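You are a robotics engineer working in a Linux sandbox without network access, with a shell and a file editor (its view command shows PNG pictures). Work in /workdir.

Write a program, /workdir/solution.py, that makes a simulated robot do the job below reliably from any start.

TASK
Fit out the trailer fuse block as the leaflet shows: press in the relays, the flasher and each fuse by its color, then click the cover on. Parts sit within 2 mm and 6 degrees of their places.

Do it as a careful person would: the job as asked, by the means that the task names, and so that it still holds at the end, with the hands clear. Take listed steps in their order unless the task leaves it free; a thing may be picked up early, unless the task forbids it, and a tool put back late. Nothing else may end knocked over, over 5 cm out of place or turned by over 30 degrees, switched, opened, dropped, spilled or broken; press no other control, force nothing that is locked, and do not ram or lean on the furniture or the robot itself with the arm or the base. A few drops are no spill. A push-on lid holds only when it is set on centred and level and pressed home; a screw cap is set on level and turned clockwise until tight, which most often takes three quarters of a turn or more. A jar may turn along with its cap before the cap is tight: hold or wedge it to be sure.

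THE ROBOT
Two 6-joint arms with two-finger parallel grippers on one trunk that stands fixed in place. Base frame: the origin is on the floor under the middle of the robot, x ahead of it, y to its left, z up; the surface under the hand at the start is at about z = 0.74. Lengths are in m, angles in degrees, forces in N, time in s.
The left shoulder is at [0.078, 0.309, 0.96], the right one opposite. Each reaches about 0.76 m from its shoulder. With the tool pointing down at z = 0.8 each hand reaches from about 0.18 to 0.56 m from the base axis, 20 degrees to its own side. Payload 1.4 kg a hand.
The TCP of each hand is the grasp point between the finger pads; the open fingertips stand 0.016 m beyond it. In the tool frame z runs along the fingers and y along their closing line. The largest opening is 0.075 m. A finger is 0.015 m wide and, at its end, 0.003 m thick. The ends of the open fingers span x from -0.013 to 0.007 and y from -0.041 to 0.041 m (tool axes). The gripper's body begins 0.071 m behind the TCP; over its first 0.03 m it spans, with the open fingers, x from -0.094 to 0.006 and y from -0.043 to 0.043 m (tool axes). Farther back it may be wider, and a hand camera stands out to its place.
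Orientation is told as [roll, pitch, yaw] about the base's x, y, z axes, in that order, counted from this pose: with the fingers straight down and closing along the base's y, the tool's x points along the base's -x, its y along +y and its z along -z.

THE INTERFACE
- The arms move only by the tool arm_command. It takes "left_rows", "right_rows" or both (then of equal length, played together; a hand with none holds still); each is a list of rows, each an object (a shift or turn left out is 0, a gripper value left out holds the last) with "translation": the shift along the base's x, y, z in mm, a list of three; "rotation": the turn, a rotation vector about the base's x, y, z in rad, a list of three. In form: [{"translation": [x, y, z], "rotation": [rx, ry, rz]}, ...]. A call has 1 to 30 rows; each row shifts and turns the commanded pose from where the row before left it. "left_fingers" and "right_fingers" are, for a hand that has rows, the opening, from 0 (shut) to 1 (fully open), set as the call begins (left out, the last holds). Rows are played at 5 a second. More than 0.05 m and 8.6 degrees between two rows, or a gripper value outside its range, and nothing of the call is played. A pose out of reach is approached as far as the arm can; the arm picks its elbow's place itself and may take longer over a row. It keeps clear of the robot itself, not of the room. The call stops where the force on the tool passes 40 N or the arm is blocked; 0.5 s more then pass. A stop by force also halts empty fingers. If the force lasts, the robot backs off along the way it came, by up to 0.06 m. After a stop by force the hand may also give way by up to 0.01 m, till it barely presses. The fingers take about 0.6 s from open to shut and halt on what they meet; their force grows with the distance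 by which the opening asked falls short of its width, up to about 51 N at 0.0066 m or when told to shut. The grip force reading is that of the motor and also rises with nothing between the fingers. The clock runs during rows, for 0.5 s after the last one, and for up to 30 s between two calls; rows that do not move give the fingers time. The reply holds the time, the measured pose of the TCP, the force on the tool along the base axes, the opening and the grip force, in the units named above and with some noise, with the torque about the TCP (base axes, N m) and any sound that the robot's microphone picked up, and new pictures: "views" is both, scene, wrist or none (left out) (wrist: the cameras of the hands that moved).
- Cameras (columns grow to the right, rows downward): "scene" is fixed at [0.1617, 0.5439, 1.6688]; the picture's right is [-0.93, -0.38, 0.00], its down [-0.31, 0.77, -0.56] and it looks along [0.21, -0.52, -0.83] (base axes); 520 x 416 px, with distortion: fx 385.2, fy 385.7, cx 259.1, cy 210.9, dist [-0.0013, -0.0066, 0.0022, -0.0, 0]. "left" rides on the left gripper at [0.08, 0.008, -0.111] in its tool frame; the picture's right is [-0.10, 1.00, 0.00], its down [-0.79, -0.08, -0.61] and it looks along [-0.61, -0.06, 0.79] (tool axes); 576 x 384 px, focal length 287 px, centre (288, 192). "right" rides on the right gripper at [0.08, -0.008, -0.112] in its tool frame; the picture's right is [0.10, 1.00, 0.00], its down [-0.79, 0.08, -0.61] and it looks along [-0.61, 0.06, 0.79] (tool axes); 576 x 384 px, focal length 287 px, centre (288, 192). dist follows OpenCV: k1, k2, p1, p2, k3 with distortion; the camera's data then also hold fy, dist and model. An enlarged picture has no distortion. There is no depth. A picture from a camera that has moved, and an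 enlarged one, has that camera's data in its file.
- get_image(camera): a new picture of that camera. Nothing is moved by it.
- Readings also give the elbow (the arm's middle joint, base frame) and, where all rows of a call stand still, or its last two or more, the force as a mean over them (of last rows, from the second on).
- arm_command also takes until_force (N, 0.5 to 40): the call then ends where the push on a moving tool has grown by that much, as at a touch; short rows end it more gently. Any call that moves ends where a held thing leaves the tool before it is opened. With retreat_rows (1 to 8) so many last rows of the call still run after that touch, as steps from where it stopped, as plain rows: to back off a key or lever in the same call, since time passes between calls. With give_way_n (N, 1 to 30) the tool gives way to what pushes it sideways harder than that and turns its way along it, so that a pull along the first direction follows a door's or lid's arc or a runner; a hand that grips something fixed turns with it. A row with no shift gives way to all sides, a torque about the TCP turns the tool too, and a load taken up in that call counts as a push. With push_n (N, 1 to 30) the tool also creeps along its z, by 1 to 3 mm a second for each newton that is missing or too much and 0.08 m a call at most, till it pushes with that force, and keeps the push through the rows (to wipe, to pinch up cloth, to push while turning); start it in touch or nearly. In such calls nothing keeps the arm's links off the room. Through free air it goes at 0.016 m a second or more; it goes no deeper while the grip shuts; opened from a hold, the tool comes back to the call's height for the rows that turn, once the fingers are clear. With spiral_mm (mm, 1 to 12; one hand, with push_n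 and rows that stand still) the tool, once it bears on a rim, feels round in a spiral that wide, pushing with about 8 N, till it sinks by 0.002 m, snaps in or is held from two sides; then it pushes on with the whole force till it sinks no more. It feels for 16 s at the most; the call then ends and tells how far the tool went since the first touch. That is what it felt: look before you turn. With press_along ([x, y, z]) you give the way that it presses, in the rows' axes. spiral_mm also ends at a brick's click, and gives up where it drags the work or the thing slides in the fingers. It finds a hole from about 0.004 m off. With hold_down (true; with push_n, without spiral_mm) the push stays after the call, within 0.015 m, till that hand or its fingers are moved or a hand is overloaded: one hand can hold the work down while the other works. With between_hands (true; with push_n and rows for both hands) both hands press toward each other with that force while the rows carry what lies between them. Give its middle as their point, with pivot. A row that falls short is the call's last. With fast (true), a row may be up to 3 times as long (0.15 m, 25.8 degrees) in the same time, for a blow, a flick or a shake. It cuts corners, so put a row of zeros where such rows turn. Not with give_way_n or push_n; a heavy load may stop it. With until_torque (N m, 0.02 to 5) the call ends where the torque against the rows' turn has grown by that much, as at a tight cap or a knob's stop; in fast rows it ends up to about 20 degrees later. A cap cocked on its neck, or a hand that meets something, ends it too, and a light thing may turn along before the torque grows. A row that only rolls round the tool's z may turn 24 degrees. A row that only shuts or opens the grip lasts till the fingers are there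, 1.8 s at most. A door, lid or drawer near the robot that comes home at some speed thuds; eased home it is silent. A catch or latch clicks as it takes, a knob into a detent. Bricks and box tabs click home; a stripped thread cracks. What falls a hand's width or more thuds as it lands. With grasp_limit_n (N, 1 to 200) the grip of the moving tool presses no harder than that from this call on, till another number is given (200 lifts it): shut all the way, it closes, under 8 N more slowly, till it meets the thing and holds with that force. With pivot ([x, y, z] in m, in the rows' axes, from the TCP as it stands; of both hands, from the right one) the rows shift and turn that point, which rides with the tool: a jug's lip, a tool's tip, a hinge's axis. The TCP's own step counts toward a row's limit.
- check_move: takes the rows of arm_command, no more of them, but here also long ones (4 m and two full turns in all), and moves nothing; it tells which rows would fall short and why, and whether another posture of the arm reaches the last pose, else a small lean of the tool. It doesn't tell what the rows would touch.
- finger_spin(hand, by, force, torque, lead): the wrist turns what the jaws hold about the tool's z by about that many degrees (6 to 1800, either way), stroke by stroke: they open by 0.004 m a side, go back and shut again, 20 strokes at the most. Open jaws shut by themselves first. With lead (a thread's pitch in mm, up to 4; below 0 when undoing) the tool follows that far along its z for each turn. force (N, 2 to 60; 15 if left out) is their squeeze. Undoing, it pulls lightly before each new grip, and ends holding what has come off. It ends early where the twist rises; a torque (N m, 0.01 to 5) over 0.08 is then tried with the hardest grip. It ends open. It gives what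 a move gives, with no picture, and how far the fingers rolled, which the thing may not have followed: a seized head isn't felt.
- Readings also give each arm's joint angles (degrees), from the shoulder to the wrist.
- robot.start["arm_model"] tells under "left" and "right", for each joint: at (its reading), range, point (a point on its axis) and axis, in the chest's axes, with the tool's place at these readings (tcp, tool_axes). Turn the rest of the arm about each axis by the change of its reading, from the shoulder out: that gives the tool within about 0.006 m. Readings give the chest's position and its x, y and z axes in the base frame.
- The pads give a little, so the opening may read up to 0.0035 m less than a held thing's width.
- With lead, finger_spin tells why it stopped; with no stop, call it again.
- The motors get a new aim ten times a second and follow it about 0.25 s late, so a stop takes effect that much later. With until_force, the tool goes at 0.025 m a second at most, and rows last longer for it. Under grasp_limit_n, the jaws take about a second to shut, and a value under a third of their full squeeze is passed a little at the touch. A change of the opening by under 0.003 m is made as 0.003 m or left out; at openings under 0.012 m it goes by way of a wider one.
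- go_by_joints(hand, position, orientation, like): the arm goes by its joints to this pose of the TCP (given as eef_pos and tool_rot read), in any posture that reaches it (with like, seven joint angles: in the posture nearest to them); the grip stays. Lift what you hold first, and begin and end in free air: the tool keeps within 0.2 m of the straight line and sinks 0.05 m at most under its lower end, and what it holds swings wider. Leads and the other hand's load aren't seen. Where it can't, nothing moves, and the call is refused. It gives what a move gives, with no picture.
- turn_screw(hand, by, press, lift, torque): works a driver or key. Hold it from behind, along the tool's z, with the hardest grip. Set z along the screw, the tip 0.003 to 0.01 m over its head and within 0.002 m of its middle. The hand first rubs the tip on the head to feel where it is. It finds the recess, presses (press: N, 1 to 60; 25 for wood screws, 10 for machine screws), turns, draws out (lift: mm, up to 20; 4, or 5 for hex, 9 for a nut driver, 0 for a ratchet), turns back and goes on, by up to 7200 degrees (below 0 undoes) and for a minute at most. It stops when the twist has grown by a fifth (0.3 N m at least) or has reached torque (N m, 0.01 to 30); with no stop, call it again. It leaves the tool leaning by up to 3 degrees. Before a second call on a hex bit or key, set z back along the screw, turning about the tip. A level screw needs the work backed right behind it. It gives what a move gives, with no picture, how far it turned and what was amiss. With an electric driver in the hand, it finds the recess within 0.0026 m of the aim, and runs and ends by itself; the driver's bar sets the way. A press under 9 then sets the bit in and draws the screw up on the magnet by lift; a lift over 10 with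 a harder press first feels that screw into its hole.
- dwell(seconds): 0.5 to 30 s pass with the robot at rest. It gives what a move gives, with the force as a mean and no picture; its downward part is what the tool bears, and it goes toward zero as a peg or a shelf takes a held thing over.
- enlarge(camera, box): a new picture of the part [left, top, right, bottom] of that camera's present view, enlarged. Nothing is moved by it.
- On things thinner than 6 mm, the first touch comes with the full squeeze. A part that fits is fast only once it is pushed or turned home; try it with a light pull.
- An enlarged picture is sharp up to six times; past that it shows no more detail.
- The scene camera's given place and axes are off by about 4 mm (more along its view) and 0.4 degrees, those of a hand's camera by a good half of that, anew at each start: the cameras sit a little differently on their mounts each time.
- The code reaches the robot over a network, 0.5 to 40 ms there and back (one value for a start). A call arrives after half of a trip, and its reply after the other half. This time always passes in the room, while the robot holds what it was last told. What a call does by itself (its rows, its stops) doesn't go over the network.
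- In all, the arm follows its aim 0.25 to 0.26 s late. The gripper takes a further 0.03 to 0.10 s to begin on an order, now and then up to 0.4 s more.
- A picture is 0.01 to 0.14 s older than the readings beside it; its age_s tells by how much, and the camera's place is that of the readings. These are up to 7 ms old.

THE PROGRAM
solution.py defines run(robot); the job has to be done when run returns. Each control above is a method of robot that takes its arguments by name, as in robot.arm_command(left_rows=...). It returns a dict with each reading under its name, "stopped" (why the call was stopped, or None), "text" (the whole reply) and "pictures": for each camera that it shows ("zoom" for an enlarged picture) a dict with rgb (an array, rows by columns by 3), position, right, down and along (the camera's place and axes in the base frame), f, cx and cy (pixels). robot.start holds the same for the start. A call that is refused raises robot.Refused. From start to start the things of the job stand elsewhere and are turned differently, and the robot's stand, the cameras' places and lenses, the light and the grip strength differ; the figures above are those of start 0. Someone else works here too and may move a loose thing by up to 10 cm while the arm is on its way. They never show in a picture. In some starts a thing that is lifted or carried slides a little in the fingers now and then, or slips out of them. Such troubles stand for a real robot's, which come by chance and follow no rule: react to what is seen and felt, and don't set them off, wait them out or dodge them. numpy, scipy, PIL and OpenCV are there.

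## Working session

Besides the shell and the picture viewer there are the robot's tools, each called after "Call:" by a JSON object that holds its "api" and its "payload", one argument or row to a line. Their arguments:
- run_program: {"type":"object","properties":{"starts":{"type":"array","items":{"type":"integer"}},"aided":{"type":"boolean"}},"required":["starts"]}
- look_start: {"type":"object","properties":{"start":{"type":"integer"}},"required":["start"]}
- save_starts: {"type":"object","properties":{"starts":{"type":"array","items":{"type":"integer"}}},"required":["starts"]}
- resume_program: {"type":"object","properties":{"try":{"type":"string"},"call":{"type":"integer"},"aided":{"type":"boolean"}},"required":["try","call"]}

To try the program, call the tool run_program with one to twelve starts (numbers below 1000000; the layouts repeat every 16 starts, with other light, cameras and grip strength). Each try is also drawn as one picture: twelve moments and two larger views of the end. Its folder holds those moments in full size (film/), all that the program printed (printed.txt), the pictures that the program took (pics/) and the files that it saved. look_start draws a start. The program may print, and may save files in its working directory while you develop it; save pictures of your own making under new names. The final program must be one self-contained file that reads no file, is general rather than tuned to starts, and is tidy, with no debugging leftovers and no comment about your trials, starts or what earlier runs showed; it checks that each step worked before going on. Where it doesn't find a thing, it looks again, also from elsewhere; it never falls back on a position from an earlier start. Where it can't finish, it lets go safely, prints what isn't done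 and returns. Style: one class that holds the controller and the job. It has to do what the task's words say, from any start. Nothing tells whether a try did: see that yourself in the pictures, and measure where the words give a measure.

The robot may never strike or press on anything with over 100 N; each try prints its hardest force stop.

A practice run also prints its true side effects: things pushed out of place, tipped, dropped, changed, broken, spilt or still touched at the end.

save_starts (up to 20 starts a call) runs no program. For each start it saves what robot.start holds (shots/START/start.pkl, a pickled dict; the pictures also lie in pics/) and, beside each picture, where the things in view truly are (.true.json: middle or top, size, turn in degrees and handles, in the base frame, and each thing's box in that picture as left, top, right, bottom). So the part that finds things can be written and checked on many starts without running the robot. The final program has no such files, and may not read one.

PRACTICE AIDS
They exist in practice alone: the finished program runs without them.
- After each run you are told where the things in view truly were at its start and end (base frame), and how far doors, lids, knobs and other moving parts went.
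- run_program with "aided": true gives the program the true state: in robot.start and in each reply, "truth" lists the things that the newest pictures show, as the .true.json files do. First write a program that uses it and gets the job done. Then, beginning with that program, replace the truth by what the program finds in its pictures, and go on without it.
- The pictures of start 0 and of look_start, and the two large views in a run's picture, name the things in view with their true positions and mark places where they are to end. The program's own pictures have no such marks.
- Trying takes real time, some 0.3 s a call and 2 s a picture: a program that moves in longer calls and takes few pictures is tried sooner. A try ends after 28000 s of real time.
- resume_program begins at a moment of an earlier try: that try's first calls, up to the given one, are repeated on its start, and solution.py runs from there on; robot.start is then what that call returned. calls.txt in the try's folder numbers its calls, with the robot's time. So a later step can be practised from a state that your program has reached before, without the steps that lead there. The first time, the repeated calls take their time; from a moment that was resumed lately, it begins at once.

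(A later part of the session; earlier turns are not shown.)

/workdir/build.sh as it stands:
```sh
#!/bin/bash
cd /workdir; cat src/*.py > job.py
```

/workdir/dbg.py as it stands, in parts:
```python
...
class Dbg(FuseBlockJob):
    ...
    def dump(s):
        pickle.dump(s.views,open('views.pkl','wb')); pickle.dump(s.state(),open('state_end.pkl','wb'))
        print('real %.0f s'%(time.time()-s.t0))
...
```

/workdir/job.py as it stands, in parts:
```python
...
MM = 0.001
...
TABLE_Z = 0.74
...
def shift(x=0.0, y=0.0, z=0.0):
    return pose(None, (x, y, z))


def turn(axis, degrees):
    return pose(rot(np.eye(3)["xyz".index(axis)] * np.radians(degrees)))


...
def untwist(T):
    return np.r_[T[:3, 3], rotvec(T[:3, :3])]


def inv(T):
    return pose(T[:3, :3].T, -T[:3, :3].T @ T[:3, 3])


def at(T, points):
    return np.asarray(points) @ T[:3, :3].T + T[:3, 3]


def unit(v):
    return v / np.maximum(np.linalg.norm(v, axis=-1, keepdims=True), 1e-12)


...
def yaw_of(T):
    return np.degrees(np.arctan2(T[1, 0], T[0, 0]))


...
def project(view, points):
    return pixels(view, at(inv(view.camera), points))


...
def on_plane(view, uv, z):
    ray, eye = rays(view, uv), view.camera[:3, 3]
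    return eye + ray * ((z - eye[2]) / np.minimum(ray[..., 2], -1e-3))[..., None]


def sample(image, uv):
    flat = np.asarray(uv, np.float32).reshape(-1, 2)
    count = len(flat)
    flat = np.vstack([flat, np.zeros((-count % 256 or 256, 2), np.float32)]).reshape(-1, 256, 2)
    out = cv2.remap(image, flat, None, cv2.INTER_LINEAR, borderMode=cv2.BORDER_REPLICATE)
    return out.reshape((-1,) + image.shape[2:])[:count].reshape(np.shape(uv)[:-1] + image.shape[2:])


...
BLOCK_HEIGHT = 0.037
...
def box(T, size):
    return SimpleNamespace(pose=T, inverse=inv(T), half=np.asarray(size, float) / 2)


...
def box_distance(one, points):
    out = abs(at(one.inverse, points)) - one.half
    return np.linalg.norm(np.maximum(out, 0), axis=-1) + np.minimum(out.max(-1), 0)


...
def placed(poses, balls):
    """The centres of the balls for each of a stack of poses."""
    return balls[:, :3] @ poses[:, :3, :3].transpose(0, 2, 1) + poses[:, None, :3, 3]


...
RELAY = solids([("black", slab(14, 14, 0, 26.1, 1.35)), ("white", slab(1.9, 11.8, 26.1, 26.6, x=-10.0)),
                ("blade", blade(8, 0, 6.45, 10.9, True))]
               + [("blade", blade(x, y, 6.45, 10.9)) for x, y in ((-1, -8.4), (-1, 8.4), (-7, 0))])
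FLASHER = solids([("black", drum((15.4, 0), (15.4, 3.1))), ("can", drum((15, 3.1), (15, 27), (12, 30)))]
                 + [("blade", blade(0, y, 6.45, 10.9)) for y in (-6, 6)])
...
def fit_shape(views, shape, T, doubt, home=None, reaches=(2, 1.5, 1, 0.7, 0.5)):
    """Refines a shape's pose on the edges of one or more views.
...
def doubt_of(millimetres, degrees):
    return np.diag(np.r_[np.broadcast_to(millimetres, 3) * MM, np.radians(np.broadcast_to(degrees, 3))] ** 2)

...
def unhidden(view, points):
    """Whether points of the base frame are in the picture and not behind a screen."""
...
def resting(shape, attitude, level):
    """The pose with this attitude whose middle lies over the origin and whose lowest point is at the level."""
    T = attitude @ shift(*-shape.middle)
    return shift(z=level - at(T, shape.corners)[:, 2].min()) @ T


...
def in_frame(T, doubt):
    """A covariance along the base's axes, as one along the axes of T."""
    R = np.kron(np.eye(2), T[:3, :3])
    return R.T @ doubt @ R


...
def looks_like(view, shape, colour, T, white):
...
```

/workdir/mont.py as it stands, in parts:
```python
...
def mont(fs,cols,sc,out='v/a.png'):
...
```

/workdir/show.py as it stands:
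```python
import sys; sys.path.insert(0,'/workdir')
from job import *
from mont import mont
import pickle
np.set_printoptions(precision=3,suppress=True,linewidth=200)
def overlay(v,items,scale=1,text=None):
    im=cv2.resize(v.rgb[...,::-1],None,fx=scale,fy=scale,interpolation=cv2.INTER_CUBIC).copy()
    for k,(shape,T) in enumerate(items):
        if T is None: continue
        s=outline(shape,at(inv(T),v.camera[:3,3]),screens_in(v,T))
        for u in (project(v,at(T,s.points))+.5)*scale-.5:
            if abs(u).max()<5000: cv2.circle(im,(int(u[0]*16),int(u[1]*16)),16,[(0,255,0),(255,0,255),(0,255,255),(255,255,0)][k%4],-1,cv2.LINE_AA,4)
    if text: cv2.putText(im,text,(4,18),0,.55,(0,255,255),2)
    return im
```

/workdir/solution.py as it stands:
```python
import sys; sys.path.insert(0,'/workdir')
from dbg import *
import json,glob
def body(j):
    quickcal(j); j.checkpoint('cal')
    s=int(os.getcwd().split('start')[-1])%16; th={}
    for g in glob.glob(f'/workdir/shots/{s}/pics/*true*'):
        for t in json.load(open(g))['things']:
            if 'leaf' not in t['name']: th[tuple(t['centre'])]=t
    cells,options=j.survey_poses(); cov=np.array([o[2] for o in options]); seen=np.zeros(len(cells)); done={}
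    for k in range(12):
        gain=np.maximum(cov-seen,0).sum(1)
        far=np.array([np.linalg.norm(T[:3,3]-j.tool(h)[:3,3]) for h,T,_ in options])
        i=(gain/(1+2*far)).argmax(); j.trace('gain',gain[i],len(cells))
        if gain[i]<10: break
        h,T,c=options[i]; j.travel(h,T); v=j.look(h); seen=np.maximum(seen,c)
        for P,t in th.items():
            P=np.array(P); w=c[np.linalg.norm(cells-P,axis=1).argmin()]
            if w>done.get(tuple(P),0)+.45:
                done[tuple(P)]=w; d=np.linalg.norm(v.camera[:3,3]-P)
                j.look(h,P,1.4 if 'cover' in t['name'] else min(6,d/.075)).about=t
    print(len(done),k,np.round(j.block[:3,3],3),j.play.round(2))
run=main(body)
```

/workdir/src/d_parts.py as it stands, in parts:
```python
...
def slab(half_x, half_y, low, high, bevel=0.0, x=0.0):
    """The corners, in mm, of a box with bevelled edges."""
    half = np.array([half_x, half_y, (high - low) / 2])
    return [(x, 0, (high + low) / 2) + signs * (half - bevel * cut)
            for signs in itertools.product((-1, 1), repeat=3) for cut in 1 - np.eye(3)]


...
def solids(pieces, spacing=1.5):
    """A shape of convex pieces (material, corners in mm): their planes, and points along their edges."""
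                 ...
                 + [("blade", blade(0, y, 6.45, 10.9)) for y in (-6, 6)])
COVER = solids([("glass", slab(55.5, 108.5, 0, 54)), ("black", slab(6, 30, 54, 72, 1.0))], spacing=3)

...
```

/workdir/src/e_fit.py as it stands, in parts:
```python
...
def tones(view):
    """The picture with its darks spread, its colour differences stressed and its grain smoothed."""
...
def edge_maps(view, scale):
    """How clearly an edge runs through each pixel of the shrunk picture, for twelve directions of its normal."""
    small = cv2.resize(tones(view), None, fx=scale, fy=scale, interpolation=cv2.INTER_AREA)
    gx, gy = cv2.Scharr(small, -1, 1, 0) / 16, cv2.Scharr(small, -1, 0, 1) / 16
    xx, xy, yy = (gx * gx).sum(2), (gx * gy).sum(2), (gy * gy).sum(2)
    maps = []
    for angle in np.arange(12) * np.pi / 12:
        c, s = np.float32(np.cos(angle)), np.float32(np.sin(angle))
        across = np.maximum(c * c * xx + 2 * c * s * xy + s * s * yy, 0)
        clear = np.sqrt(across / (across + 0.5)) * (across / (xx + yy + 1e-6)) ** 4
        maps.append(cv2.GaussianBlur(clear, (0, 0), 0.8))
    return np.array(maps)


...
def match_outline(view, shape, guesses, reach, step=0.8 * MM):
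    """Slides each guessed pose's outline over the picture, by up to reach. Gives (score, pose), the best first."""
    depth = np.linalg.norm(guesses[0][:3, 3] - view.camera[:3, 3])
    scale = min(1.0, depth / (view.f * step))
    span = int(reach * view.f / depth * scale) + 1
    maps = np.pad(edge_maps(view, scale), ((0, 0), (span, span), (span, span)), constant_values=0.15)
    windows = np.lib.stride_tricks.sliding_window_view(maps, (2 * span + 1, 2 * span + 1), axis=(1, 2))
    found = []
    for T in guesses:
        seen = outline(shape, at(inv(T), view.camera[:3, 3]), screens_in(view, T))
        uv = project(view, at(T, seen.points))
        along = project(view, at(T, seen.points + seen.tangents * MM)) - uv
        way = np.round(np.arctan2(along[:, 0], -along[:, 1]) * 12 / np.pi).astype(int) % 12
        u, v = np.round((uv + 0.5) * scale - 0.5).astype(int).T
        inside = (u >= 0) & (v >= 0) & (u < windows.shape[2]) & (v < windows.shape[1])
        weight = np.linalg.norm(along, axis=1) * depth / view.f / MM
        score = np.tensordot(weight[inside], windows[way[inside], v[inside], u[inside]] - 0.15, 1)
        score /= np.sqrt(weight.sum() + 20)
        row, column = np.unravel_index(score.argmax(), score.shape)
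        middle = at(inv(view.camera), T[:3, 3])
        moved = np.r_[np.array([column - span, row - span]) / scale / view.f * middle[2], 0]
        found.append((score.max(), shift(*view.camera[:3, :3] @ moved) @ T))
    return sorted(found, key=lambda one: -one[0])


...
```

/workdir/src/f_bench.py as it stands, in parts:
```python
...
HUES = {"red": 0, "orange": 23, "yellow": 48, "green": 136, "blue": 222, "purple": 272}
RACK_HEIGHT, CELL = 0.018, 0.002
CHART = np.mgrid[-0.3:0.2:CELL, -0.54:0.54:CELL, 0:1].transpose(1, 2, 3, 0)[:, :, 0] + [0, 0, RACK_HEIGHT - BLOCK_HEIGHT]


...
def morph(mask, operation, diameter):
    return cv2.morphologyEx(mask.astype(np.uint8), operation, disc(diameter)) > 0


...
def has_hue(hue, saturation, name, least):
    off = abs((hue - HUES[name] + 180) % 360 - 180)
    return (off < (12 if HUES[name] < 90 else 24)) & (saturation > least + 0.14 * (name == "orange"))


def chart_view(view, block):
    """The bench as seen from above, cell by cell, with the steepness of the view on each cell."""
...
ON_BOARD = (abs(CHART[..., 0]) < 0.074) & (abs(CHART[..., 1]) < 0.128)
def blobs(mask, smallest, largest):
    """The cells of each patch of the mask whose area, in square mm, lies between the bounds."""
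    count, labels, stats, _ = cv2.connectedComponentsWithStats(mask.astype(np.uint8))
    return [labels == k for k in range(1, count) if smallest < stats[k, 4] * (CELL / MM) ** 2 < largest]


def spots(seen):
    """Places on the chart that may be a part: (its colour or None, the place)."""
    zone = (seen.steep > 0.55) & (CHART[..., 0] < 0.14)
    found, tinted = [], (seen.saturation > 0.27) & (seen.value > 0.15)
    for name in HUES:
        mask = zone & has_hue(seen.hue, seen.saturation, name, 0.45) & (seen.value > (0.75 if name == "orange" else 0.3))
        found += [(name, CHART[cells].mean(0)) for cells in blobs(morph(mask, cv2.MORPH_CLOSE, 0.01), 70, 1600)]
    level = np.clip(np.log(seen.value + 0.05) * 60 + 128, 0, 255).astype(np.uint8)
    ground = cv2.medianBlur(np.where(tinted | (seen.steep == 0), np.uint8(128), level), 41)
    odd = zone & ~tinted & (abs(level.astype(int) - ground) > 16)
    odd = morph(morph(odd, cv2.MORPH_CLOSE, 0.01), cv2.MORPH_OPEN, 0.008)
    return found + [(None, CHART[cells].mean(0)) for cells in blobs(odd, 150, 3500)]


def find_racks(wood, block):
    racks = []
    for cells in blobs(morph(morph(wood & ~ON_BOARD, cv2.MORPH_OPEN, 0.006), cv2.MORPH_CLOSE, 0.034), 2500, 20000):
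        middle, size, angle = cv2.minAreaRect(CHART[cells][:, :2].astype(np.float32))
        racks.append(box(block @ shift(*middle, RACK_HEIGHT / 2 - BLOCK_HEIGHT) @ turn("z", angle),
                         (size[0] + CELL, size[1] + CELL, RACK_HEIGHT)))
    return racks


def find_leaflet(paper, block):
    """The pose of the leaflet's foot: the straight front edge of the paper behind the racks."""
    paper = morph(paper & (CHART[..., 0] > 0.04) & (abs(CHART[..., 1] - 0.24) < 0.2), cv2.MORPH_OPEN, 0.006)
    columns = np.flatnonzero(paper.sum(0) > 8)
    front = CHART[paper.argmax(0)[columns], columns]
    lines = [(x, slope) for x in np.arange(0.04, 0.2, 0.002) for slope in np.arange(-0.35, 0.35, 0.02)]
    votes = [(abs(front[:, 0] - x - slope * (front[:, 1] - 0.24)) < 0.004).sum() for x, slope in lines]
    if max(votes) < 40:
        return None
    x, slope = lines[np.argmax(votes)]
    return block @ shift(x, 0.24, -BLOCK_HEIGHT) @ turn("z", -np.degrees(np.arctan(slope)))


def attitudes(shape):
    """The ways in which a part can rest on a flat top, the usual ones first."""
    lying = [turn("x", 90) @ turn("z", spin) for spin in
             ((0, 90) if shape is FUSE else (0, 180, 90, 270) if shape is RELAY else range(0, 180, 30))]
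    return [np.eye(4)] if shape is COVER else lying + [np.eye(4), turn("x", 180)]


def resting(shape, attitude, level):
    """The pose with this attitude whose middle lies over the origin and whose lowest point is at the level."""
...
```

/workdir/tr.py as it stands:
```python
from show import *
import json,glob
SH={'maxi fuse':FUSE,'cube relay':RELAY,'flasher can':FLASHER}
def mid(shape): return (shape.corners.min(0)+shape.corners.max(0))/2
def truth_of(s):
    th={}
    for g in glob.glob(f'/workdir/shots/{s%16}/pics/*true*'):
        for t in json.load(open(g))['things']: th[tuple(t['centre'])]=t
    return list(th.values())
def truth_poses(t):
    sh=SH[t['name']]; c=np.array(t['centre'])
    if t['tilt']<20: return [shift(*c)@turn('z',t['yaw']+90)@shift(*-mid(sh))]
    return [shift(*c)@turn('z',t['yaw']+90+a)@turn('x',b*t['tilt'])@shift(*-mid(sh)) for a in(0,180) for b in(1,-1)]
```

```bash
cd /workdir && python3 - <<'E'
from tr import *
for s in range(16):
    th=truth_of(s)
    print(s,' | '.join('%s %.2f,%.2f,%.3f y%.0f t%.0f'%(t['name'].split()[-1][:5],*t['centre'],t['yaw'],t['tilt']) for t in sorted(th,key=lambda t:t['name']) if 'leaf' not in t['name']))
print(truth_of(0)[0])
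E
cat runs/013_start3/solution.py
```

```text
0 relay 0.57,0.21,0.754 y-8 t90 | relay 0.54,0.04,0.765 y-90 t0 | can 0.62,-0.04,0.755 y-15 t91 | cover 0.52,-0.56,0.776 y70 t0 | fuse 0.41,-0.01,0.763 y-90 t0 | fuse 0.48,0.14,0.744 y-150 t88 | fuse 0.34,-0.20,0.744 y54 t88 | fuse 0.37,-0.09,0.744 y-177 t88 | fuse 0.36,0.00,0.744 y-105 t88 | fuse 0.41,-0.05,0.763 y-90 t0
1 relay 0.53,0.23,0.754 y81 t90 | relay 0.41,0.15,0.754 y93 t90 | can 0.39,-0.24,0.755 y-121 t91 | cover 0.44,-0.39,0.776 y10 t0 | fuse 0.30,0.05,0.744 y-1 t88 | fuse 0.30,0.26,0.744 y139 t88 | fuse 0.36,0.01,0.763 y-90 t0 | fuse 0.28,0.10,0.744 y-92 t88 | fuse 0.32,0.17,0.744 y-117 t88 | fuse 0.31,-0.09,0.744 y-51 t88
2 relay 0.49,0.24,0.754 y149 t90 | relay 0.54,0.18,0.765 y-90 t0 | can 0.35,0.08,0.755 y-111 t91 | cover 0.48,-0.34,0.776 y-45 t0 | fuse 0.35,0.16,0.744 y-69 t88 | fuse 0.54,0.33,0.744 y21 t88 | fuse 0.46,-0.06,0.744 y-60 t88 | fuse 0.47,0.19,0.744 y67 t88 | fuse 0.43,0.33,0.744 y-9 t88 | fuse 0.44,0.01,0.744 y151 t88
3 relay 0.37,0.07,0.754 y-163 t90 | relay 0.38,0.01,0.754 y22 t90 | can 0.48,-0.03,0.755 y-22 t91 | cover 0.36,-0.54,0.776 y104 t0 | fuse 0.38,-0.12,0.744 y-8 t88 | fuse 0.26,0.10,0.744 y33 t88 | fuse 0.25,-0.11,0.744 y-154 t88 | fuse 0.32,-0.02,0.763 y-90 t0 | fuse 0.23,-0.04,0.744 y-65 t88 | fuse 0.29,-0.26,0.744 y-60 t88
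4 relay 0.55,0.24,0.754 y91 t90 | relay 0.51,0.18,0.754 y-100 t90 | can 0.51,0.09,0.755 y75 t91 | cover 0.39,-0.41,0.776 y-113 t0 | fuse 0.37,0.11,0.744 y-95 t88 | fuse 0.24,0.27,0.744 y-180 t88 | fuse 0.26,0.05,0.744 y-159 t88 | fuse 0.26,0.12,0.744 y-106 t88 | fuse 0.37,0.22,0.744 y110 t88 | fuse 0.31,-0.06,0.744 y-28 t88
5 relay 0.47,0.23,0.754 y-165 t90 | relay 0.58,0.11,0.754 y-156 t90 | can 0.53,0.02,0.755 y-105 t91 | cover 0.42,-0.45,0.776 y-18 t0 | fuse 0.29,0.11,0.744 y0 t88 | fuse 0.36,0.23,0.744 y-142 t88 | fuse 0.38,-0.11,0.744 y73 t88 | fuse 0.43,0.12,0.744 y-14 t88 | fuse 0.30,0.20,0.744 y-102 t88 | fuse 0.38,0.01,0.763 y-85 t0
6 relay 0.50,0.15,0.754 y126 t90 | relay 0.43,0.09,0.765 y-90 t0 | can 0.49,0.04,0.755 y156 t91 | cover 0.37,-0.41,0.776 y-2 t0 | fuse 0.26,0.01,0.744 y32 t88 | fuse 0.40,0.22,0.744 y-98 t88 | fuse 0.35,-0.19,0.744 y37 t88 | fuse 0.25,-0.06,0.744 y19 t88 | fuse 0.36,0.11,0.744 y170 t88 | fuse 0.36,-0.11,0.744 y-32 t88
7 relay 0.53,0.29,0.754 y-135 t90 | relay 0.44,0.16,0.754 y134 t90 | can 0.45,0.27,0.755 y70 t91 | cover 0.43,-0.45,0.776 y136 t0 | fuse 0.27,0.13,0.744 y6 t88 | fuse 0.38,0.31,0.744 y-103 t88 | fuse 0.29,-0.03,0.744 y-110 t88 | fuse 0.30,0.19,0.744 y-44 t88 | fuse 0.41,0.06,0.744 y-3 t88 | fuse 0.28,0.07,0.744 y-166 t88
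8 relay 0.49,0.09,0.754 y-19 t90 | relay 0.43,0.09,0.765 y-90 t0 | can 0.51,-0.03,0.755 y-6 t91 | cover 0.42,-0.46,0.776 y-143 t0 | fuse 0.32,0.04,0.763 y-90 t0 | fuse 0.24,0.22,0.744 y28 t88 | fuse 0.27,-0.06,0.744 y-167 t88 | fuse 0.23,0.11,0.744 y128 t88 | fuse 0.42,0.26,0.744 y140 t88 | fuse 0.23,0.01,0.744 y-174 t88
9 relay 0.58,0.05,0.765 y-90 t0 | relay 0.58,-0.01,0.765 y-90 t0 | can 0.42,-0.31,0.755 y-129 t91 | cover 0.54,-0.55,0.776 y42 t0 | fuse 0.53,-0.13,0.744 y175 t88 | fuse 0.54,0.11,0.744 y149 t88 | fuse 0.47,-0.14,0.763 y-90 t0 | fuse 0.38,-0.01,0.744 y159 t88 | fuse 0.53,0.04,0.744 y79 t88 | fuse 0.40,-0.21,0.744 y-63 t88
10 relay 0.54,0.21,0.754 y-21 t90 | relay 0.57,0.08,0.754 y7 t90 | can 0.30,-0.22,0.755 y-5 t91 | cover 0.43,-0.57,0.776 y-162 t0 | fuse 0.30,-0.02,0.744 y-140 t88 | fuse 0.31,0.22,0.744 y-37 t88 | fuse 0.29,-0.15,0.744 y-10 t88 | fuse 0.31,0.04,0.744 y-44 t88 | fuse 0.29,0.14,0.744 y174 t88 | fuse 0.38,-0.21,0.744 y-39 t88
11 relay 0.41,0.05,0.754 y6 t90 | relay 0.48,0.09,0.765 y-90 t0 | can 0.56,0.18,0.755 y-148 t91 | cover 0.46,-0.48,0.776 y129 t0 | fuse 0.40,-0.09,0.744 y-147 t88 | fuse 0.30,0.21,0.744 y70 t88 | fuse 0.29,-0.14,0.744 y128 t88 | fuse 0.29,0.04,0.744 y-27 t88 | fuse 0.30,0.12,0.744 y163 t88 | fuse 0.29,-0.05,0.744 y-108 t88
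12 relay 0.33,0.29,0.754 y-120 t90 | relay 0.34,0.19,0.758 y138 t103 | can 0.31,-0.01,0.755 y86 t91 | cover 0.44,-0.43,0.776 y-96 t0 | fuse 0.27,0.09,0.763 y-90 t0 | fuse 0.20,0.25,0.744 y85 t88 | fuse 0.21,-0.06,0.744 y-142 t88 | fuse 0.19,0.17,0.744 y125 t88 | fuse 0.27,0.32,0.744 y34 t88 | fuse 0.20,0.06,0.744 y-35 t88
13 relay 0.42,0.15,0.754 y1 t90 | relay 0.57,0.15,0.754 y-129 t90 | can 0.35,-0.15,0.755 y143 t91 | cover 0.43,-0.42,0.776 y171 t0 | fuse 0.33,-0.05,0.744 y21 t88 | fuse 0.49,0.29,0.744 y1 t88 | fuse 0.54,0.04,0.744 y55 t88 | fuse 0.30,0.08,0.744 y66 t88 | fuse 0.31,0.24,0.744 y-81 t88 | fuse 0.36,0.05,0.763 y-90 t0
14 relay 0.36,0.21,0.754 y-179 t90 | relay 0.49,0.04,0.754 y-48 t90 | can 0.28,-0.32,0.755 y141 t91 | cover 0.31,-0.48,0.776 y77 t0 | fuse 0.27,-0.01,0.763 y-90 t0 | fuse 0.21,0.18,0.744 y-109 t88 | fuse 0.23,-0.16,0.744 y97 t88 | fuse 0.42,0.17,0.744 y18 t88 | fuse 0.33,0.07,0.744 y-126 t88 | fuse 0.27,-0.05,0.763 y-90 t0
15 relay 0.56,0.16,0.754 y95 t90 | relay 0.58,0.04,0.765 y-90 t0 | can 0.47,-0.21,0.755 y-124 t91 | cover 0.54,-0.52,0.776 y154 t0 | fuse 0.39,-0.04,0.744 y60 t88 | fuse 0.41,0.08,0.744 y-82 t88 | fuse 0.41,-0.22,0.744 y-45 t88 | fuse 0.52,-0.02,0.744 y94 t88 | fuse 0.51,0.13,0.744 y178 t88 | fuse 0.51,-0.13,0.744 y62 t88
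{'name': 'maxi fuse', 'centre': [0.415, -0.009, 0.763], 'size': [0.009, 0.029, 0.034], 'yaw': -90.0, 'tilt': 0, 'foot_top_z': [0.745, 0.78]}
import sys; sys.path.insert(0,'/workdir')
from dbg import *
h='right'
def step(j,goal,learn=True,least=.07):
    a=j.arms[h]; d=inverse(h,goal)-j.links(h); way=np.sign(d)*(abs(d)>least)
    slack=PLAY*(way-a.trend)*abs(way)*[1,0,0,0,.5,1]
    aim=np.where(way!=0,a.motors+d+slack+np.where(way>0,*a.friction[::-1]),a.aim)
    m0=a.motors; ok=j.send(h,[aim])
    if learn and ok:
        for k in np.flatnonzero((a.motors-m0)*way>.12):
            s=int(way[k]>0); a.friction[s,k]+=.5*(aim[k]-a.motors[k]-a.friction[s,k])
    return ok
def body(j):
    j.restore('/workdir/runs/009_start3/state_end.pkl'); a=j.arms[h]
    a.friction=np.array([[-0.48, -1.4, -0.93, -1.52, -0.77, -0.83], [0.52, 0.76, 1.42, 1.0, 0.75, 0.68]])
    held=inv(tool_pose((0,0,.0235),0,15)@shift(x=.002))
    v=scr(j,j.look(h,at(j.tool(h)@held,[0,0,.004]),4))
    f=match_outline(v,FUSE,[j.tool(h)@held],.006)
    fit=fit_shape([v],FUSE,f[0][1],doubt_of((2,.5,2),(1,1.5,1)))
    held=inv(j.tool(h))@fit.pose
    def see():
        v=scr(j,j.look(h,at(j.block,[-.022,-.017,0]),1.7)); b=fit_block(v,inv(v.camera)@j.block); B=v.camera@b.pose
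        j.block=B
        return j.block@shift(FUSE_ROW*MM,-.5*FUSE_PITCH*MM,0)
    def tip(S): return mmdeg(inv(S)@j.tool(h)@held@shift(z=-.0125))
    def push(F):
        J=jacobian(h,a.motors,at(j.tool(h)@held,[0,0,-.0125]))
        dq=np.degrees(np.linalg.solve(J,np.r_[0,0,-MM,0,0,0]))*np.sign(F)
        return j.send(h,[a.motors+np.degrees(-J[2]*F/STIFFNESS)+np.clip(abs(dq)/.01,0,1)*np.where(dq>0,*a.friction[::-1])]*2)
    S=see()
    j.glide(h,S@shift(0,0,.0125+.022)@inv(held),.01)
    for z in(16,11,7,3,0,-3,-6):
        if z in(16,7,3): S=see()
        step(j,S@shift(0,0,.0125+z*MM)@inv(held)); j.trace('tip',z,tip(S)); st(j,h,'  ')
    for F in(2,4,6,8,10,12,14,16,20,25,30,0,-1,-2,-3,-4,-6,-8,-10,-13,-16,-20):
        ok=push(F); j.trace('F',F,'tip',tip(S)); st(j,h,'   ')
        if F in(4,10,16,30,0,-6,-13): scr(j,j.look(h,S[:3,3],6))
        if F<0 and tip(S)[2]>3: break
    scr(j,j.look(h,S[:3,3],6))
run=main(body)
```

```bash
cd /workdir && python3 - <<'E'
from tr import *
A=[v for v in pickle.load(open('runs/017_start34/views.pkl','rb')) if v.who=='body' and not hasattr(v,'about')]
print(len(A)); mont([v.rgb[...,::-1] for v in A],3,0.8)
E
```

```text
11
```

View /workdir/v/a.png

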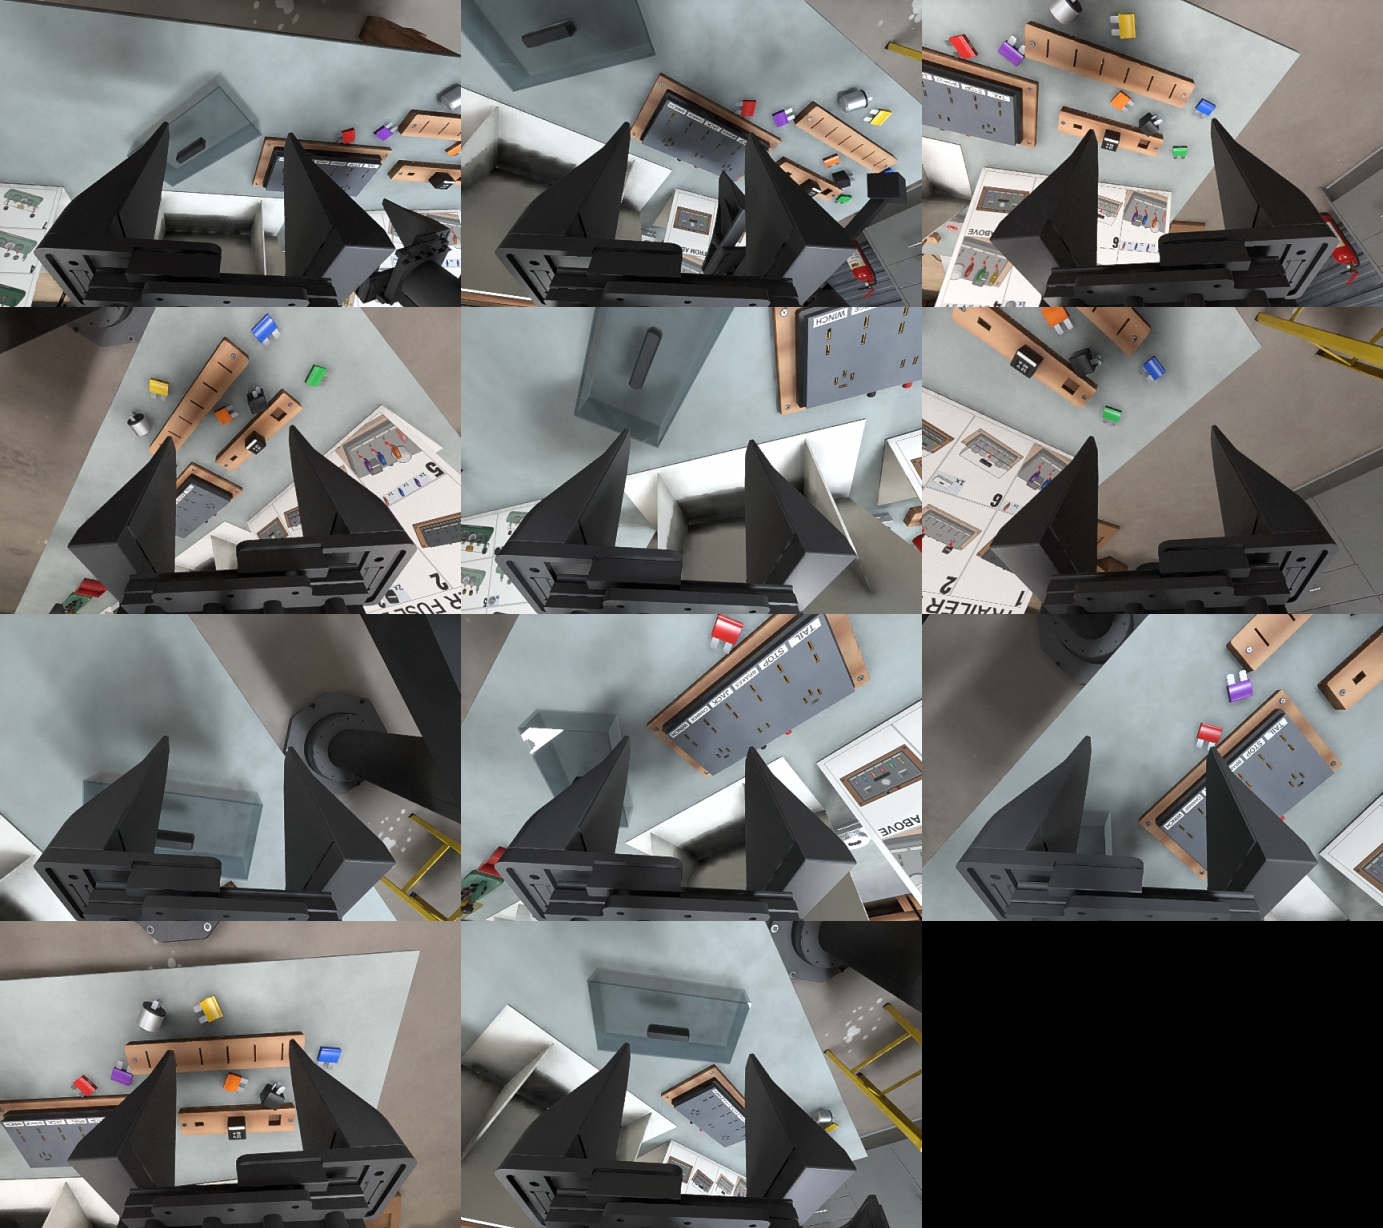

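```bash
cd /workdir && nproc && python3 - <<'E'
from tr import *
ims=[]
for s in (37,47,32):
    A=[v for v in pickle.load(open(f'runs/017_start{s}/views.pkl','rb')) if v.who=='body' and not hasattr(v,'about')]
    B=pickle.load(open(f'runs/017_start{s}/state_end.pkl','rb'))['block']
    P=at(B,[[.11,y,-.037] for y in np.arange(.05,.45,.02)])
    A=sorted(A,key=lambda v:-unhidden(v,P).sum())[:3]; print([unhidden(v,P).sum() for v in A])
    ims+=[v.rgb[:300,:,::-1] for v in A]
    print([t for t in truth_of(s) if 'leaf' in t['name']],B[:3,3])
mont(ims,3,0.7)
E
```

```text
2
[np.int64(17), np.int64(17), np.int64(15)]
[] [ 0.497 -0.176  0.777]
[np.int64(16), np.int64(11), np.int64(11)]
[] [ 0.599 -0.232  0.777]
[np.int64(15), np.int64(14), np.int64(13)]
[] [ 0.545 -0.23   0.777]
```

View /workdir/v/a.png

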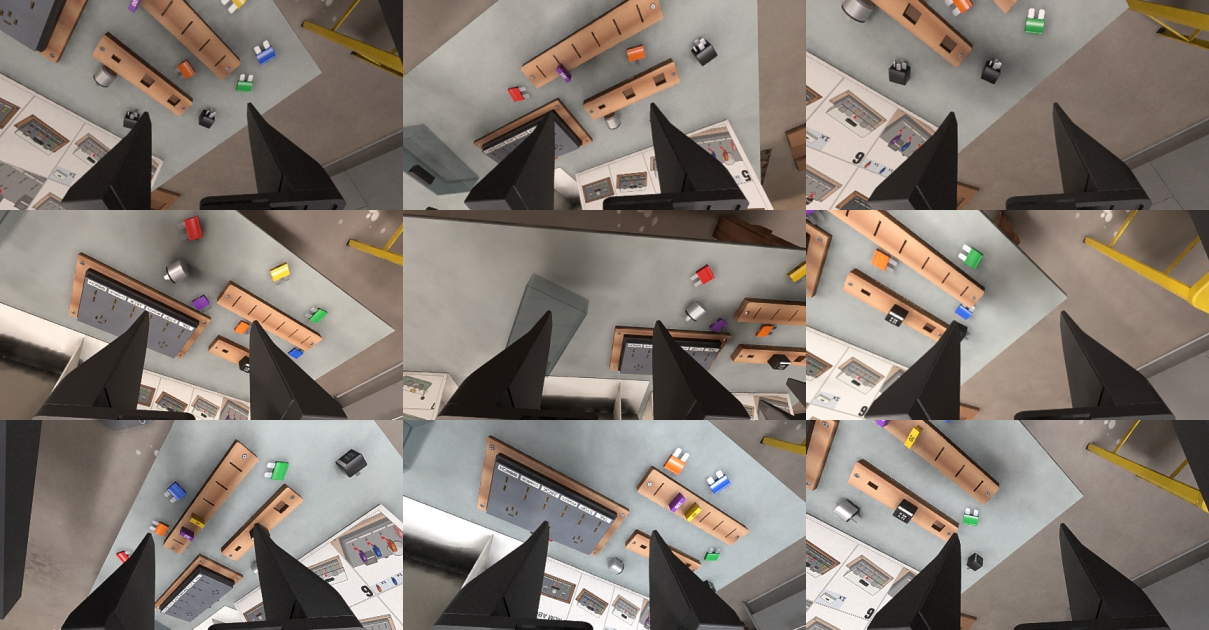

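```bash
cd /workdir && python3 - <<'E'
import re
s=open('src/f_bench.py').read()
a=s.index('def find_racks'); b=s.index('def attitudes')
s=s[:a]+'''def find_racks(wood, block):
    """Boxes where the racks' outlines cover the most of the chart's votes for wood."""
    wood, racks = np.where(ON_BOARD, -1, wood).astype(np.float32), []
    for size in RACK_SIZES:
        span = np.mgrid[-70:71, -70:71, 0:1].transpose(1, 2, 3, 0)[:, :, 0] * CELL
        best = (0,)
        for angle in range(-90, 90, 2):
            cover = cv2.filter2D(wood, -1, (box_distance(box(turn("z", angle), size), span) < 0).astype(np.float32))
            best = max(best, (cover.max(), angle, np.unravel_index(cover.argmax(), cover.shape)))
        if best[0] > 0.2 * size[0] * size[1] / CELL ** 2:
            racks.append(box(block @ shift(*CHART[best[2]]) @ shift(z=-RACK_HEIGHT / 2) @ turn("z", best[1]), size))
            wood[box_distance(racks[-1], at(block, CHART)) < 0.005] = -1
    return racks


LEAFLET_FEET = np.array([shift(x, 0.24, -BLOCK_HEIGHT) @ turn("z", angle)
                         for x in np.arange(0.04, 0.2, 0.004) for angle in range(-20, 21, 2)])


def leaflet_votes(view, block):
    """For each pose that the leaflet's foot may have, how much of it has bare table before it and paper behind."""
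    probes = np.mgrid[-0.012:0.0121:0.008, -0.18:0.181:0.01, 0:1].reshape(3, -1).T
    points = placed(block @ LEAFLET_FEET, probes)
    red = np.log(sample(view.rgb[..., 0].astype(np.float32), project(view, points)) + 5).reshape(len(points), 4, -1)
    seen = unhidden(view, points.reshape(-1, 3)).reshape(red.shape).all(1)
    step = red[:, 2] - red[:, :2].max(1) - abs(red[:, 0] - red[:, 1])
    return (np.clip(step / 0.1, 0, 1) * seen).sum(1)


'''+s[b:]
s=s.replace('RACK_HEIGHT, CELL = 0.018, 0.002\n','RACK_HEIGHT, CELL = 0.018, 0.002\nRACK_SIZES = ((0.048, 0.25, RACK_HEIGHT), (0.046, 0.19, RACK_HEIGHT))\n')
open('src/f_bench.py','w').write(s)
s=open('src/d_parts.py').read()
s=s.replace('COVER = solids([("glass", slab(55.5, 108.5, 0, 54)), ("black", slab(6, 30, 54, 72, 1.0))], spacing=3)','COVER = solids([("glass", slab(55, 108.5, 0, 51)), ("black", slab(6, 29, 51, 71, 1.0))], spacing=3)')
open('src/d_parts.py','w').write(s)
E
./build.sh; cat > t22.py <<'E'
from tr import *
import time
for d in sorted(glob.glob('runs/017_*')):
    A=[v for v in pickle.load(open(d+'/views.pkl','rb')) if v.who=='body' and not hasattr(v,'about')]; B=pickle.load(open(d+'/state_end.pkl','rb'))['block']
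    t=time.time(); wood=0; W=0; votes=0
    for v in A:
        c=chart_view(v,B); votes=votes+leaflet_votes(v,B)
        if c is None: continue
        w=np.clip(c.steep,0,1)**4; wood=wood+w*np.where(c.wood,1,-0.5*c.bare); W=W+w
    t1=time.time()
    R=find_racks(wood/np.maximum(W,.3),B); L=LEAFLET_FEET[votes.argmax()]
    far=abs(LEAFLET_FEET[:,0,3]-L[0,3])>.02
    print(d[-2:],[(mmdeg:=(untwist(inv(B)@r.pose)*np.r_[[1000]*3,[57.3]*3]).round())[[0,1,5]].tolist() for r in R],'leaf %.3f %.0f votes %.0f/%.0f'%(L[0,3],yaw_of(L),votes.max(),votes[far].max()),'%.1f %.1f s'%(t1-t,time.time()-t1))
E
python3 t22.py
```

```text
32 [[-132.0, 242.0, -2.0], [-10.0, 268.0, 0.0]] leaf 0.136 0 votes 59/34 3.1 2.0 s
33 [[-134.0, 240.0, 0.0], [-16.0, 266.0, 0.0]] leaf 0.108 -10 votes 90/28 2.1 1.5 s
34 [[-136.0, 244.0, 0.0], [-18.0, 270.0, 0.0]] leaf 0.144 8 votes 68/28 2.5 1.4 s
35 [[-134.0, 240.0, 0.0], [-14.0, 264.0, 0.0]] leaf 0.124 -6 votes 176/39 2.0 1.4 s
36 [[-134.0, 242.0, 0.0], [-16.0, 266.0, 0.0]] leaf 0.140 0 votes 92/44 2.1 1.8 s
37 [[-134.0, 240.0, -2.0], [-14.0, 264.0, 0.0]] leaf 0.172 0 votes 99/33 2.9 1.7 s
38 [[-136.0, 242.0, 0.0], [-16.0, 266.0, 0.0]] leaf 0.108 2 votes 117/40 2.4 1.9 s
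39 [[-134.0, 238.0, 0.0], [-16.0, 266.0, 0.0]] leaf 0.136 -16 votes 106/28 2.9 1.6 s
41 [[-134.0, 240.0, 0.0], [-14.0, 266.0, 0.0]] leaf 0.168 -6 votes 62/28 2.4 1.6 s
44 [[-136.0, 240.0, 2.0], [-18.0, 262.0, 0.0]] leaf 0.160 -4 votes 86/22 2.0 1.4 s
46 [[-136.0, 244.0, 0.0], [-18.0, 266.0, 0.0]] leaf 0.144 -2 votes 45/33 1.7 2.0 s
47 [[-134.0, 238.0, 2.0], [-16.0, 266.0, 4.0]] leaf 0.168 6 votes 58/23 2.3 1.4 s
```

```bash
cd /workdir && python3 - <<'E'
s=open('src/f_bench.py').read()
a=s.index('def spots'); b=s.index('def find_racks')
s=s[:a]+'''def spots(seen):
    """Places on the chart that may be a part: (its colour or None, the place, how steeply it is seen)."""
    masks = {name: has_hue(seen.hue, seen.saturation, name, 0.45) & (seen.value > (0.75 if name == "orange" else 0.3))
             for name in HUES}
    plain = ~morph(seen.wood | np.any(list(masks.values()), 0), cv2.MORPH_DILATE, 0.004)
    level = np.clip(np.log(seen.value + 0.05) * 60 + 128, 0, 255).astype(np.uint8)
    ground = cv2.medianBlur(np.where(plain & (seen.steep > 0), level, np.uint8(128)), 41)
    masks[None] = plain & (abs(level.astype(int) - ground) > 16) & ((seen.saturation < 0.3) | (seen.value < 0.3))
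    found = []
    for name, mask in masks.items():
        mask = morph(mask & (seen.steep > 0.55), cv2.MORPH_CLOSE, 0.01)
        patches = blobs(mask, 70, 1600) if name else blobs(morph(mask, cv2.MORPH_OPEN, 0.008), 200, 3500)
        found += [(name, CHART[cells].mean(0), seen.steep[cells].mean()) for cells in patches]
    return [spot for spot in found if WORKING_ZONE[0] < spot[1][0] < WORKING_ZONE[1]]


'''+s[b:]
s=s.replace('RACK_SIZES =','WORKING_ZONE = (-0.26, 0.15)\nRACK_SIZES =')
open('src/f_bench.py','w').write(s)
E
./build.sh; cat > t23.py <<'E'
from tr import *
import time
ims=[]
for d in sorted(glob.glob('runs/017_*')):
    A=[v for v in pickle.load(open(d+'/views.pkl','rb')) if v.who=='body' and not hasattr(v,'about')]; B=pickle.load(open(d+'/state_end.pkl','rb'))['block']
    th=truth_of(int(d[-2:])); hit=np.zeros(len(th),int); false=[]
    for v in A:
        c=chart_view(v,B)
        if c is None: continue
        for name,p,steep in spots(c):
            if steep<.7: continue
            P=at(B,p); u=project(v,P)
            dist=[np.linalg.norm(on_plane(v,u,t['centre'][2]+(.03 if 'cover' in t['name'] else .005))[:2]-t['centre'][:2])+(1 if (name is None)==('fuse' in t['name'] and 'cover' not in t['name']) else 0) for t in th]
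            k=np.argmin(dist)
            if dist[k]<.025: hit[k]+=1
            elif not any(np.linalg.norm(p-q)<.02 and n==name for n,q in false):
                false.append((name,p)); 
                if len(ims)<160:
                    im=cv2.getRectSubPix(v.rgb[...,::-1].copy(),(64,64),tuple(map(float,u))); cv2.putText(im,d[-2:]+str(name)[:2],(1,10),0,.35,(0,255,255)); ims.append(im)
    print(d[-2:],[t['name'].split()[-1][:3]+str(h) for t,h in sorted(zip(th,hit),key=lambda a:a[0]['name'])],'false',len(false),sum(n is not None for n,_ in false))
mont(ims,20,1)
E
python3 t23.py
```

```text
32 ['rel3', 'rel1', 'can1', 'cov2', 'fus3', 'fus2', 'fus4', 'fus5', 'fus3', 'fus3'] false 37 0
33 ['rel3', 'rel4', 'can5', 'cov4', 'lea0', 'fus2', 'fus2', 'fus3', 'fus2', 'fus3', 'fus4'] false 33 0
34 ['rel4', 'rel4', 'can1', 'cov4', 'fus3', 'fus3', 'fus5', 'fus4', 'fus4', 'fus4'] false 28 0
35 ['rel4', 'rel5', 'can5', 'cov3', 'lea0', 'fus6', 'fus1', 'fus2', 'fus3', 'fus3', 'fus4'] false 40 0
36 ['rel3', 'rel3', 'can5', 'cov3', 'lea0', 'fus4', 'fus2', 'fus1', 'fus1', 'fus3', 'fus2'] false 26 0
37 ['rel3', 'rel2', 'can0', 'cov4', 'fus2', 'fus3', 'fus4', 'fus2', 'fus2', 'fus3'] false 28 1
38 ['rel4', 'rel4', 'can2', 'cov3', 'lea0', 'fus4', 'fus4', 'fus4', 'fus4', 'fus4', 'fus3'] false 46 1
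39 ['rel2', 'rel6', 'can5', 'cov3', 'fus2', 'fus2', 'fus5', 'fus4', 'fus3', 'fus3'] false 28 0
41 ['rel3', 'rel2', 'can5', 'cov3', 'fus4', 'fus2', 'fus2', 'fus1', 'fus2', 'fus4'] false 21 0
44 ['rel3', 'rel3', 'can2', 'cov2', 'lea0', 'fus2', 'fus3', 'fus1', 'fus3', 'fus2', 'fus1'] false 39 3
46 ['rel4', 'rel3', 'can3', 'cov2', 'lea0', 'fus2', 'fus2', 'fus1', 'fus4', 'fus5', 'fus1', 'lea0'] false 34 2
47 ['rel2', 'rel2', 'can3', 'cov3', 'fus1', 'fus2', 'fus4', 'fus3', 'fus2', 'fus2'] false 19 0
```

View /workdir/v/a.png

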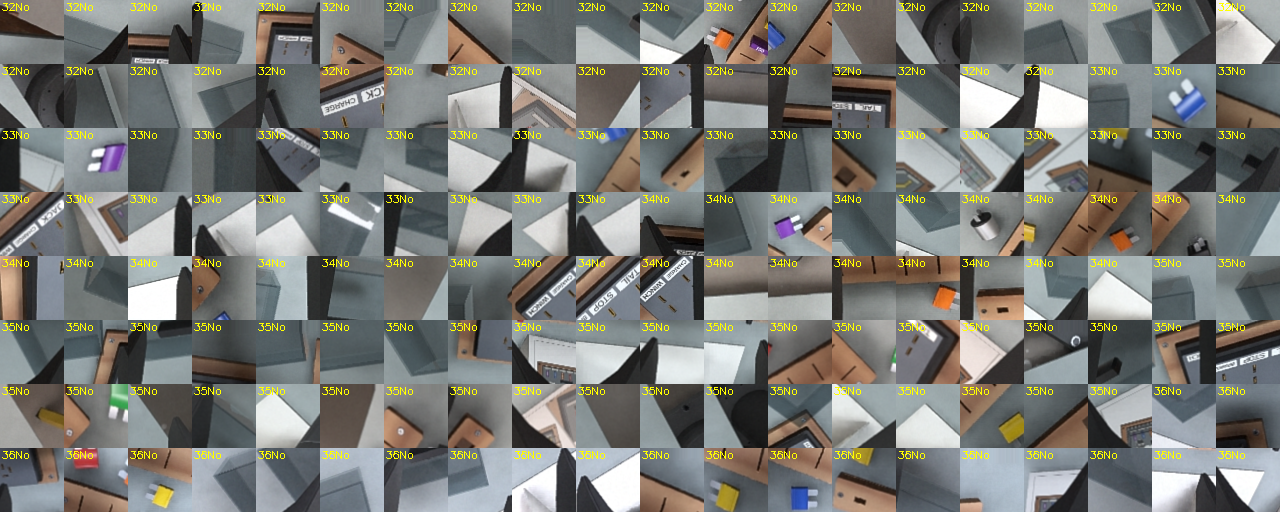

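```bash
cd /workdir && python3 - <<'E'
s=open('src/e_fit.py').read()
s=s.replace('''    small = cv2.resize(tones(view), None, fx=scale, fy=scale, interpolation=cv2.INTER_AREA)
''','''    kept = vars(view).setdefault("edge_maps", {})
    if scale in kept:
        return kept[scale]
    small = cv2.resize(tones(view), None, fx=scale, fy=scale, interpolation=cv2.INTER_AREA)
''').replace('''    return np.array(maps)
''','''    return kept.setdefault(scale, np.array(maps))
''').replace('scale = min(1.0, depth / (view.f * step))','scale = min(1.0, 2 ** (round(3 * np.log2(depth / (view.f * step))) / 3))')
open('src/e_fit.py','w').write(s)
s=open('dbg.py').read()
s=s.replace("        pickle.dump(s.views,open('views.pkl','wb'));","        for v in s.views: [vars(v).pop(k,None) for k in('tones','edge_maps')]\n        pickle.dump(s.views,open('views.pkl','wb'));")
open('dbg.py','w').write(s)
E
./build.sh; cat > t24.py <<'E'
from tr import *
import time
def glimpse(view,shape,point):
    best=0
    for rest in (resting(shape,turn('x',90),TABLE_Z),shift(z=TABLE_Z+RACK_HEIGHT)):
        place=shift(*on_plane(view,project(view,point),at(rest,shape.middle)[2])[:2])
        best=max(best,match_outline(view,shape,[place@turn('z',y)@rest for y in range(0,360,20)],.018,1.2*MM)[0][0])
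    return best
R={'can':[],'relay':[]}; F={'can':[],'relay':[]}; t0=time.time(); n=0
for d in sorted(glob.glob('runs/017_*'))[:8]:
    A=[v for v in pickle.load(open(d+'/views.pkl','rb')) if v.who=='body' and not hasattr(v,'about')]; B=pickle.load(open(d+'/state_end.pkl','rb'))['block']
    th=[t for t in truth_of(int(d[-2:])) if t['name'].split()[-1] in R]
    for v in A:
        c=chart_view(v,B)
        if c is None: continue
        for name,p,steep in spots(c):
            if steep<.7 or name: continue
            P=at(B,p); u=project(v,P); n+=1
            dist=[np.linalg.norm(on_plane(v,u,t['centre'][2]+.005)[:2]-t['centre'][:2]) for t in th]; k=np.argmin(dist)
            for key,sh in(('can',FLASHER),('relay',RELAY)):
                g=glimpse(v,sh,P)
                if dist[k]<.02 and key in th[k]['name']: R[key].append(g)
                elif dist[k]>.04: F[key].append(g)
print((time.time()-t0)/n)
for k in R: print(k,np.percentile(R[k],[0,10,25,50,75,100]),len(R[k]),'false',np.percentile(F[k],[25,50,75,90,95,100]),len(F[k]))
E
python3 t24.py
```

```text
0.13944837001134763
can [2.381 2.784 2.948 3.421 3.71  4.628] 21 false [1.278 1.705 2.146 2.533 2.751 3.597] 343
relay [2.805 3.369 3.883 4.237 5.06  7.608] 52 false [1.627 2.155 2.728 3.389 3.767 5.027] 343
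```

```bash
cd /workdir && cat > t25.py <<'E'
from tr import *
import time
def glimpse(view,shape,point):
    rest=resting(shape,turn('x',90),TABLE_Z)
    place=shift(*on_plane(view,project(view,point),at(rest,shape.middle)[2])[:2])
    score,T=match_outline(view,shape,[place@turn('z',y)@rest for y in range(0,360,20)],.02,1.2*MM)[0]
    return score,T
t0=time.time(); n=0
for d in sorted(glob.glob('runs/017_*')):
    A=[v for v in pickle.load(open(d+'/views.pkl','rb')) if v.who=='body' and not hasattr(v,'about')]; B=pickle.load(open(d+'/state_end.pkl','rb'))['block']
    t=[t for t in truth_of(int(d[-2:])) if 'can' in t['name']][0]; o=[]
    for v in A:
        c=chart_view(v,B)
        if c is None: continue
        g=np.log(c.value+.05); busy=cv2.GaussianBlur(abs(g-cv2.GaussianBlur(g,(0,0),3))*(c.saturation<.45)*~c.wood,(0,0),5)*(c.steep>.65)*(CHART[...,0]>-.26)*(CHART[...,0]<.14)*~ON_BOARD
        tiles=cv2.dilate(busy,np.ones((17,17)))[8::17,8::17]>.04
        P=at(B,CHART[8::17,8::17][tiles]); n+=1
        G=[glimpse(v,FLASHER,p) for p in P]; tr_=[]; fa=[]
        for s,T in G:
            m=at(T,FLASHER.middle); e=np.linalg.norm(on_plane(v,project(v,m),t['centre'][2])[:2]-t['centre'][:2])
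            if e<.02: tr_.append(s)
            else:
                f=fit_shape([v],FLASHER,T,in_frame(T,doubt_of((4,4,2.5),(4,4,10))),reaches=(3,2,1.5)) if s>2.6 else None
                if f and looks_like(v,FLASHER,None,f.pose,c.white): fa.append(s)
        st=unit(v.camera[:3,3]-t['centre'])[2]*unhidden(v,np.array([t['centre']]))[0]
        if st>.65: o.append('%.1f(%d/%d)'%(max(tr_,default=0),sum(s>max(tr_,default=0) for s in fa),len(fa)))
        else: o.append('-%d'%len(fa))
    print(d[-2:],*o)
print((time.time()-t0)/n)
E
python3 t25.py
```

```text
32 -2 3.2(2/7) 4.0(0/9) -5 -3 -0 -0 1.3(0/0) -1 4.3(0/3) -4 -0
33 3.1(0/0) -9 3.4(0/2) -8 3.3(0/1) -4 -4 2.9(0/2) 3.5(0/0) -0
34 -2 3.8(0/1) 2.3(6/6) 3.6(1/6) -1 -2 -0 -2 -2 3.5(0/3) -0
35 -0 -2 2.4(9/9) 2.7(7/7) -1 3.1(1/3) -0 2.9(0/1) -1 2.8(0/0)
36 -1 3.3(1/4) 2.6(4/4) -0 4.0(0/9) -0 2.8(2/3) -0 3.6(0/1)
37 -0 -0 3.7(0/5) 3.3(2/3) -0 -0 -5 -0 2.9(2/2) -0
38 -0 -2 -5 2.0(9/9) -0 -0 2.7(5/6) 2.6(4/4) -0 -1
39 -0 3.9(0/4) -1 4.3(0/4) -0 3.8(1/4) -1 -1 3.3(1/5) -0 -2
41 3.5(0/10) -11 -5 -0 3.2(0/0) -3 2.8(1/2) -1 -0 3.3(0/0) 3.3(1/2)
44 -2 2.6(4/4) -4 -1 2.1(2/2) -2 -3 -0 -4
46 3.0(0/2) 4.4(0/4) -4 4.8(0/0) -4 -0 -5 -3
47 3.8(0/2) 3.1(1/3) -10 -5 2.4(4/4) -0 -0 -1 2.7(0/0) -0 -0 -1
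2.7130428116496015
```

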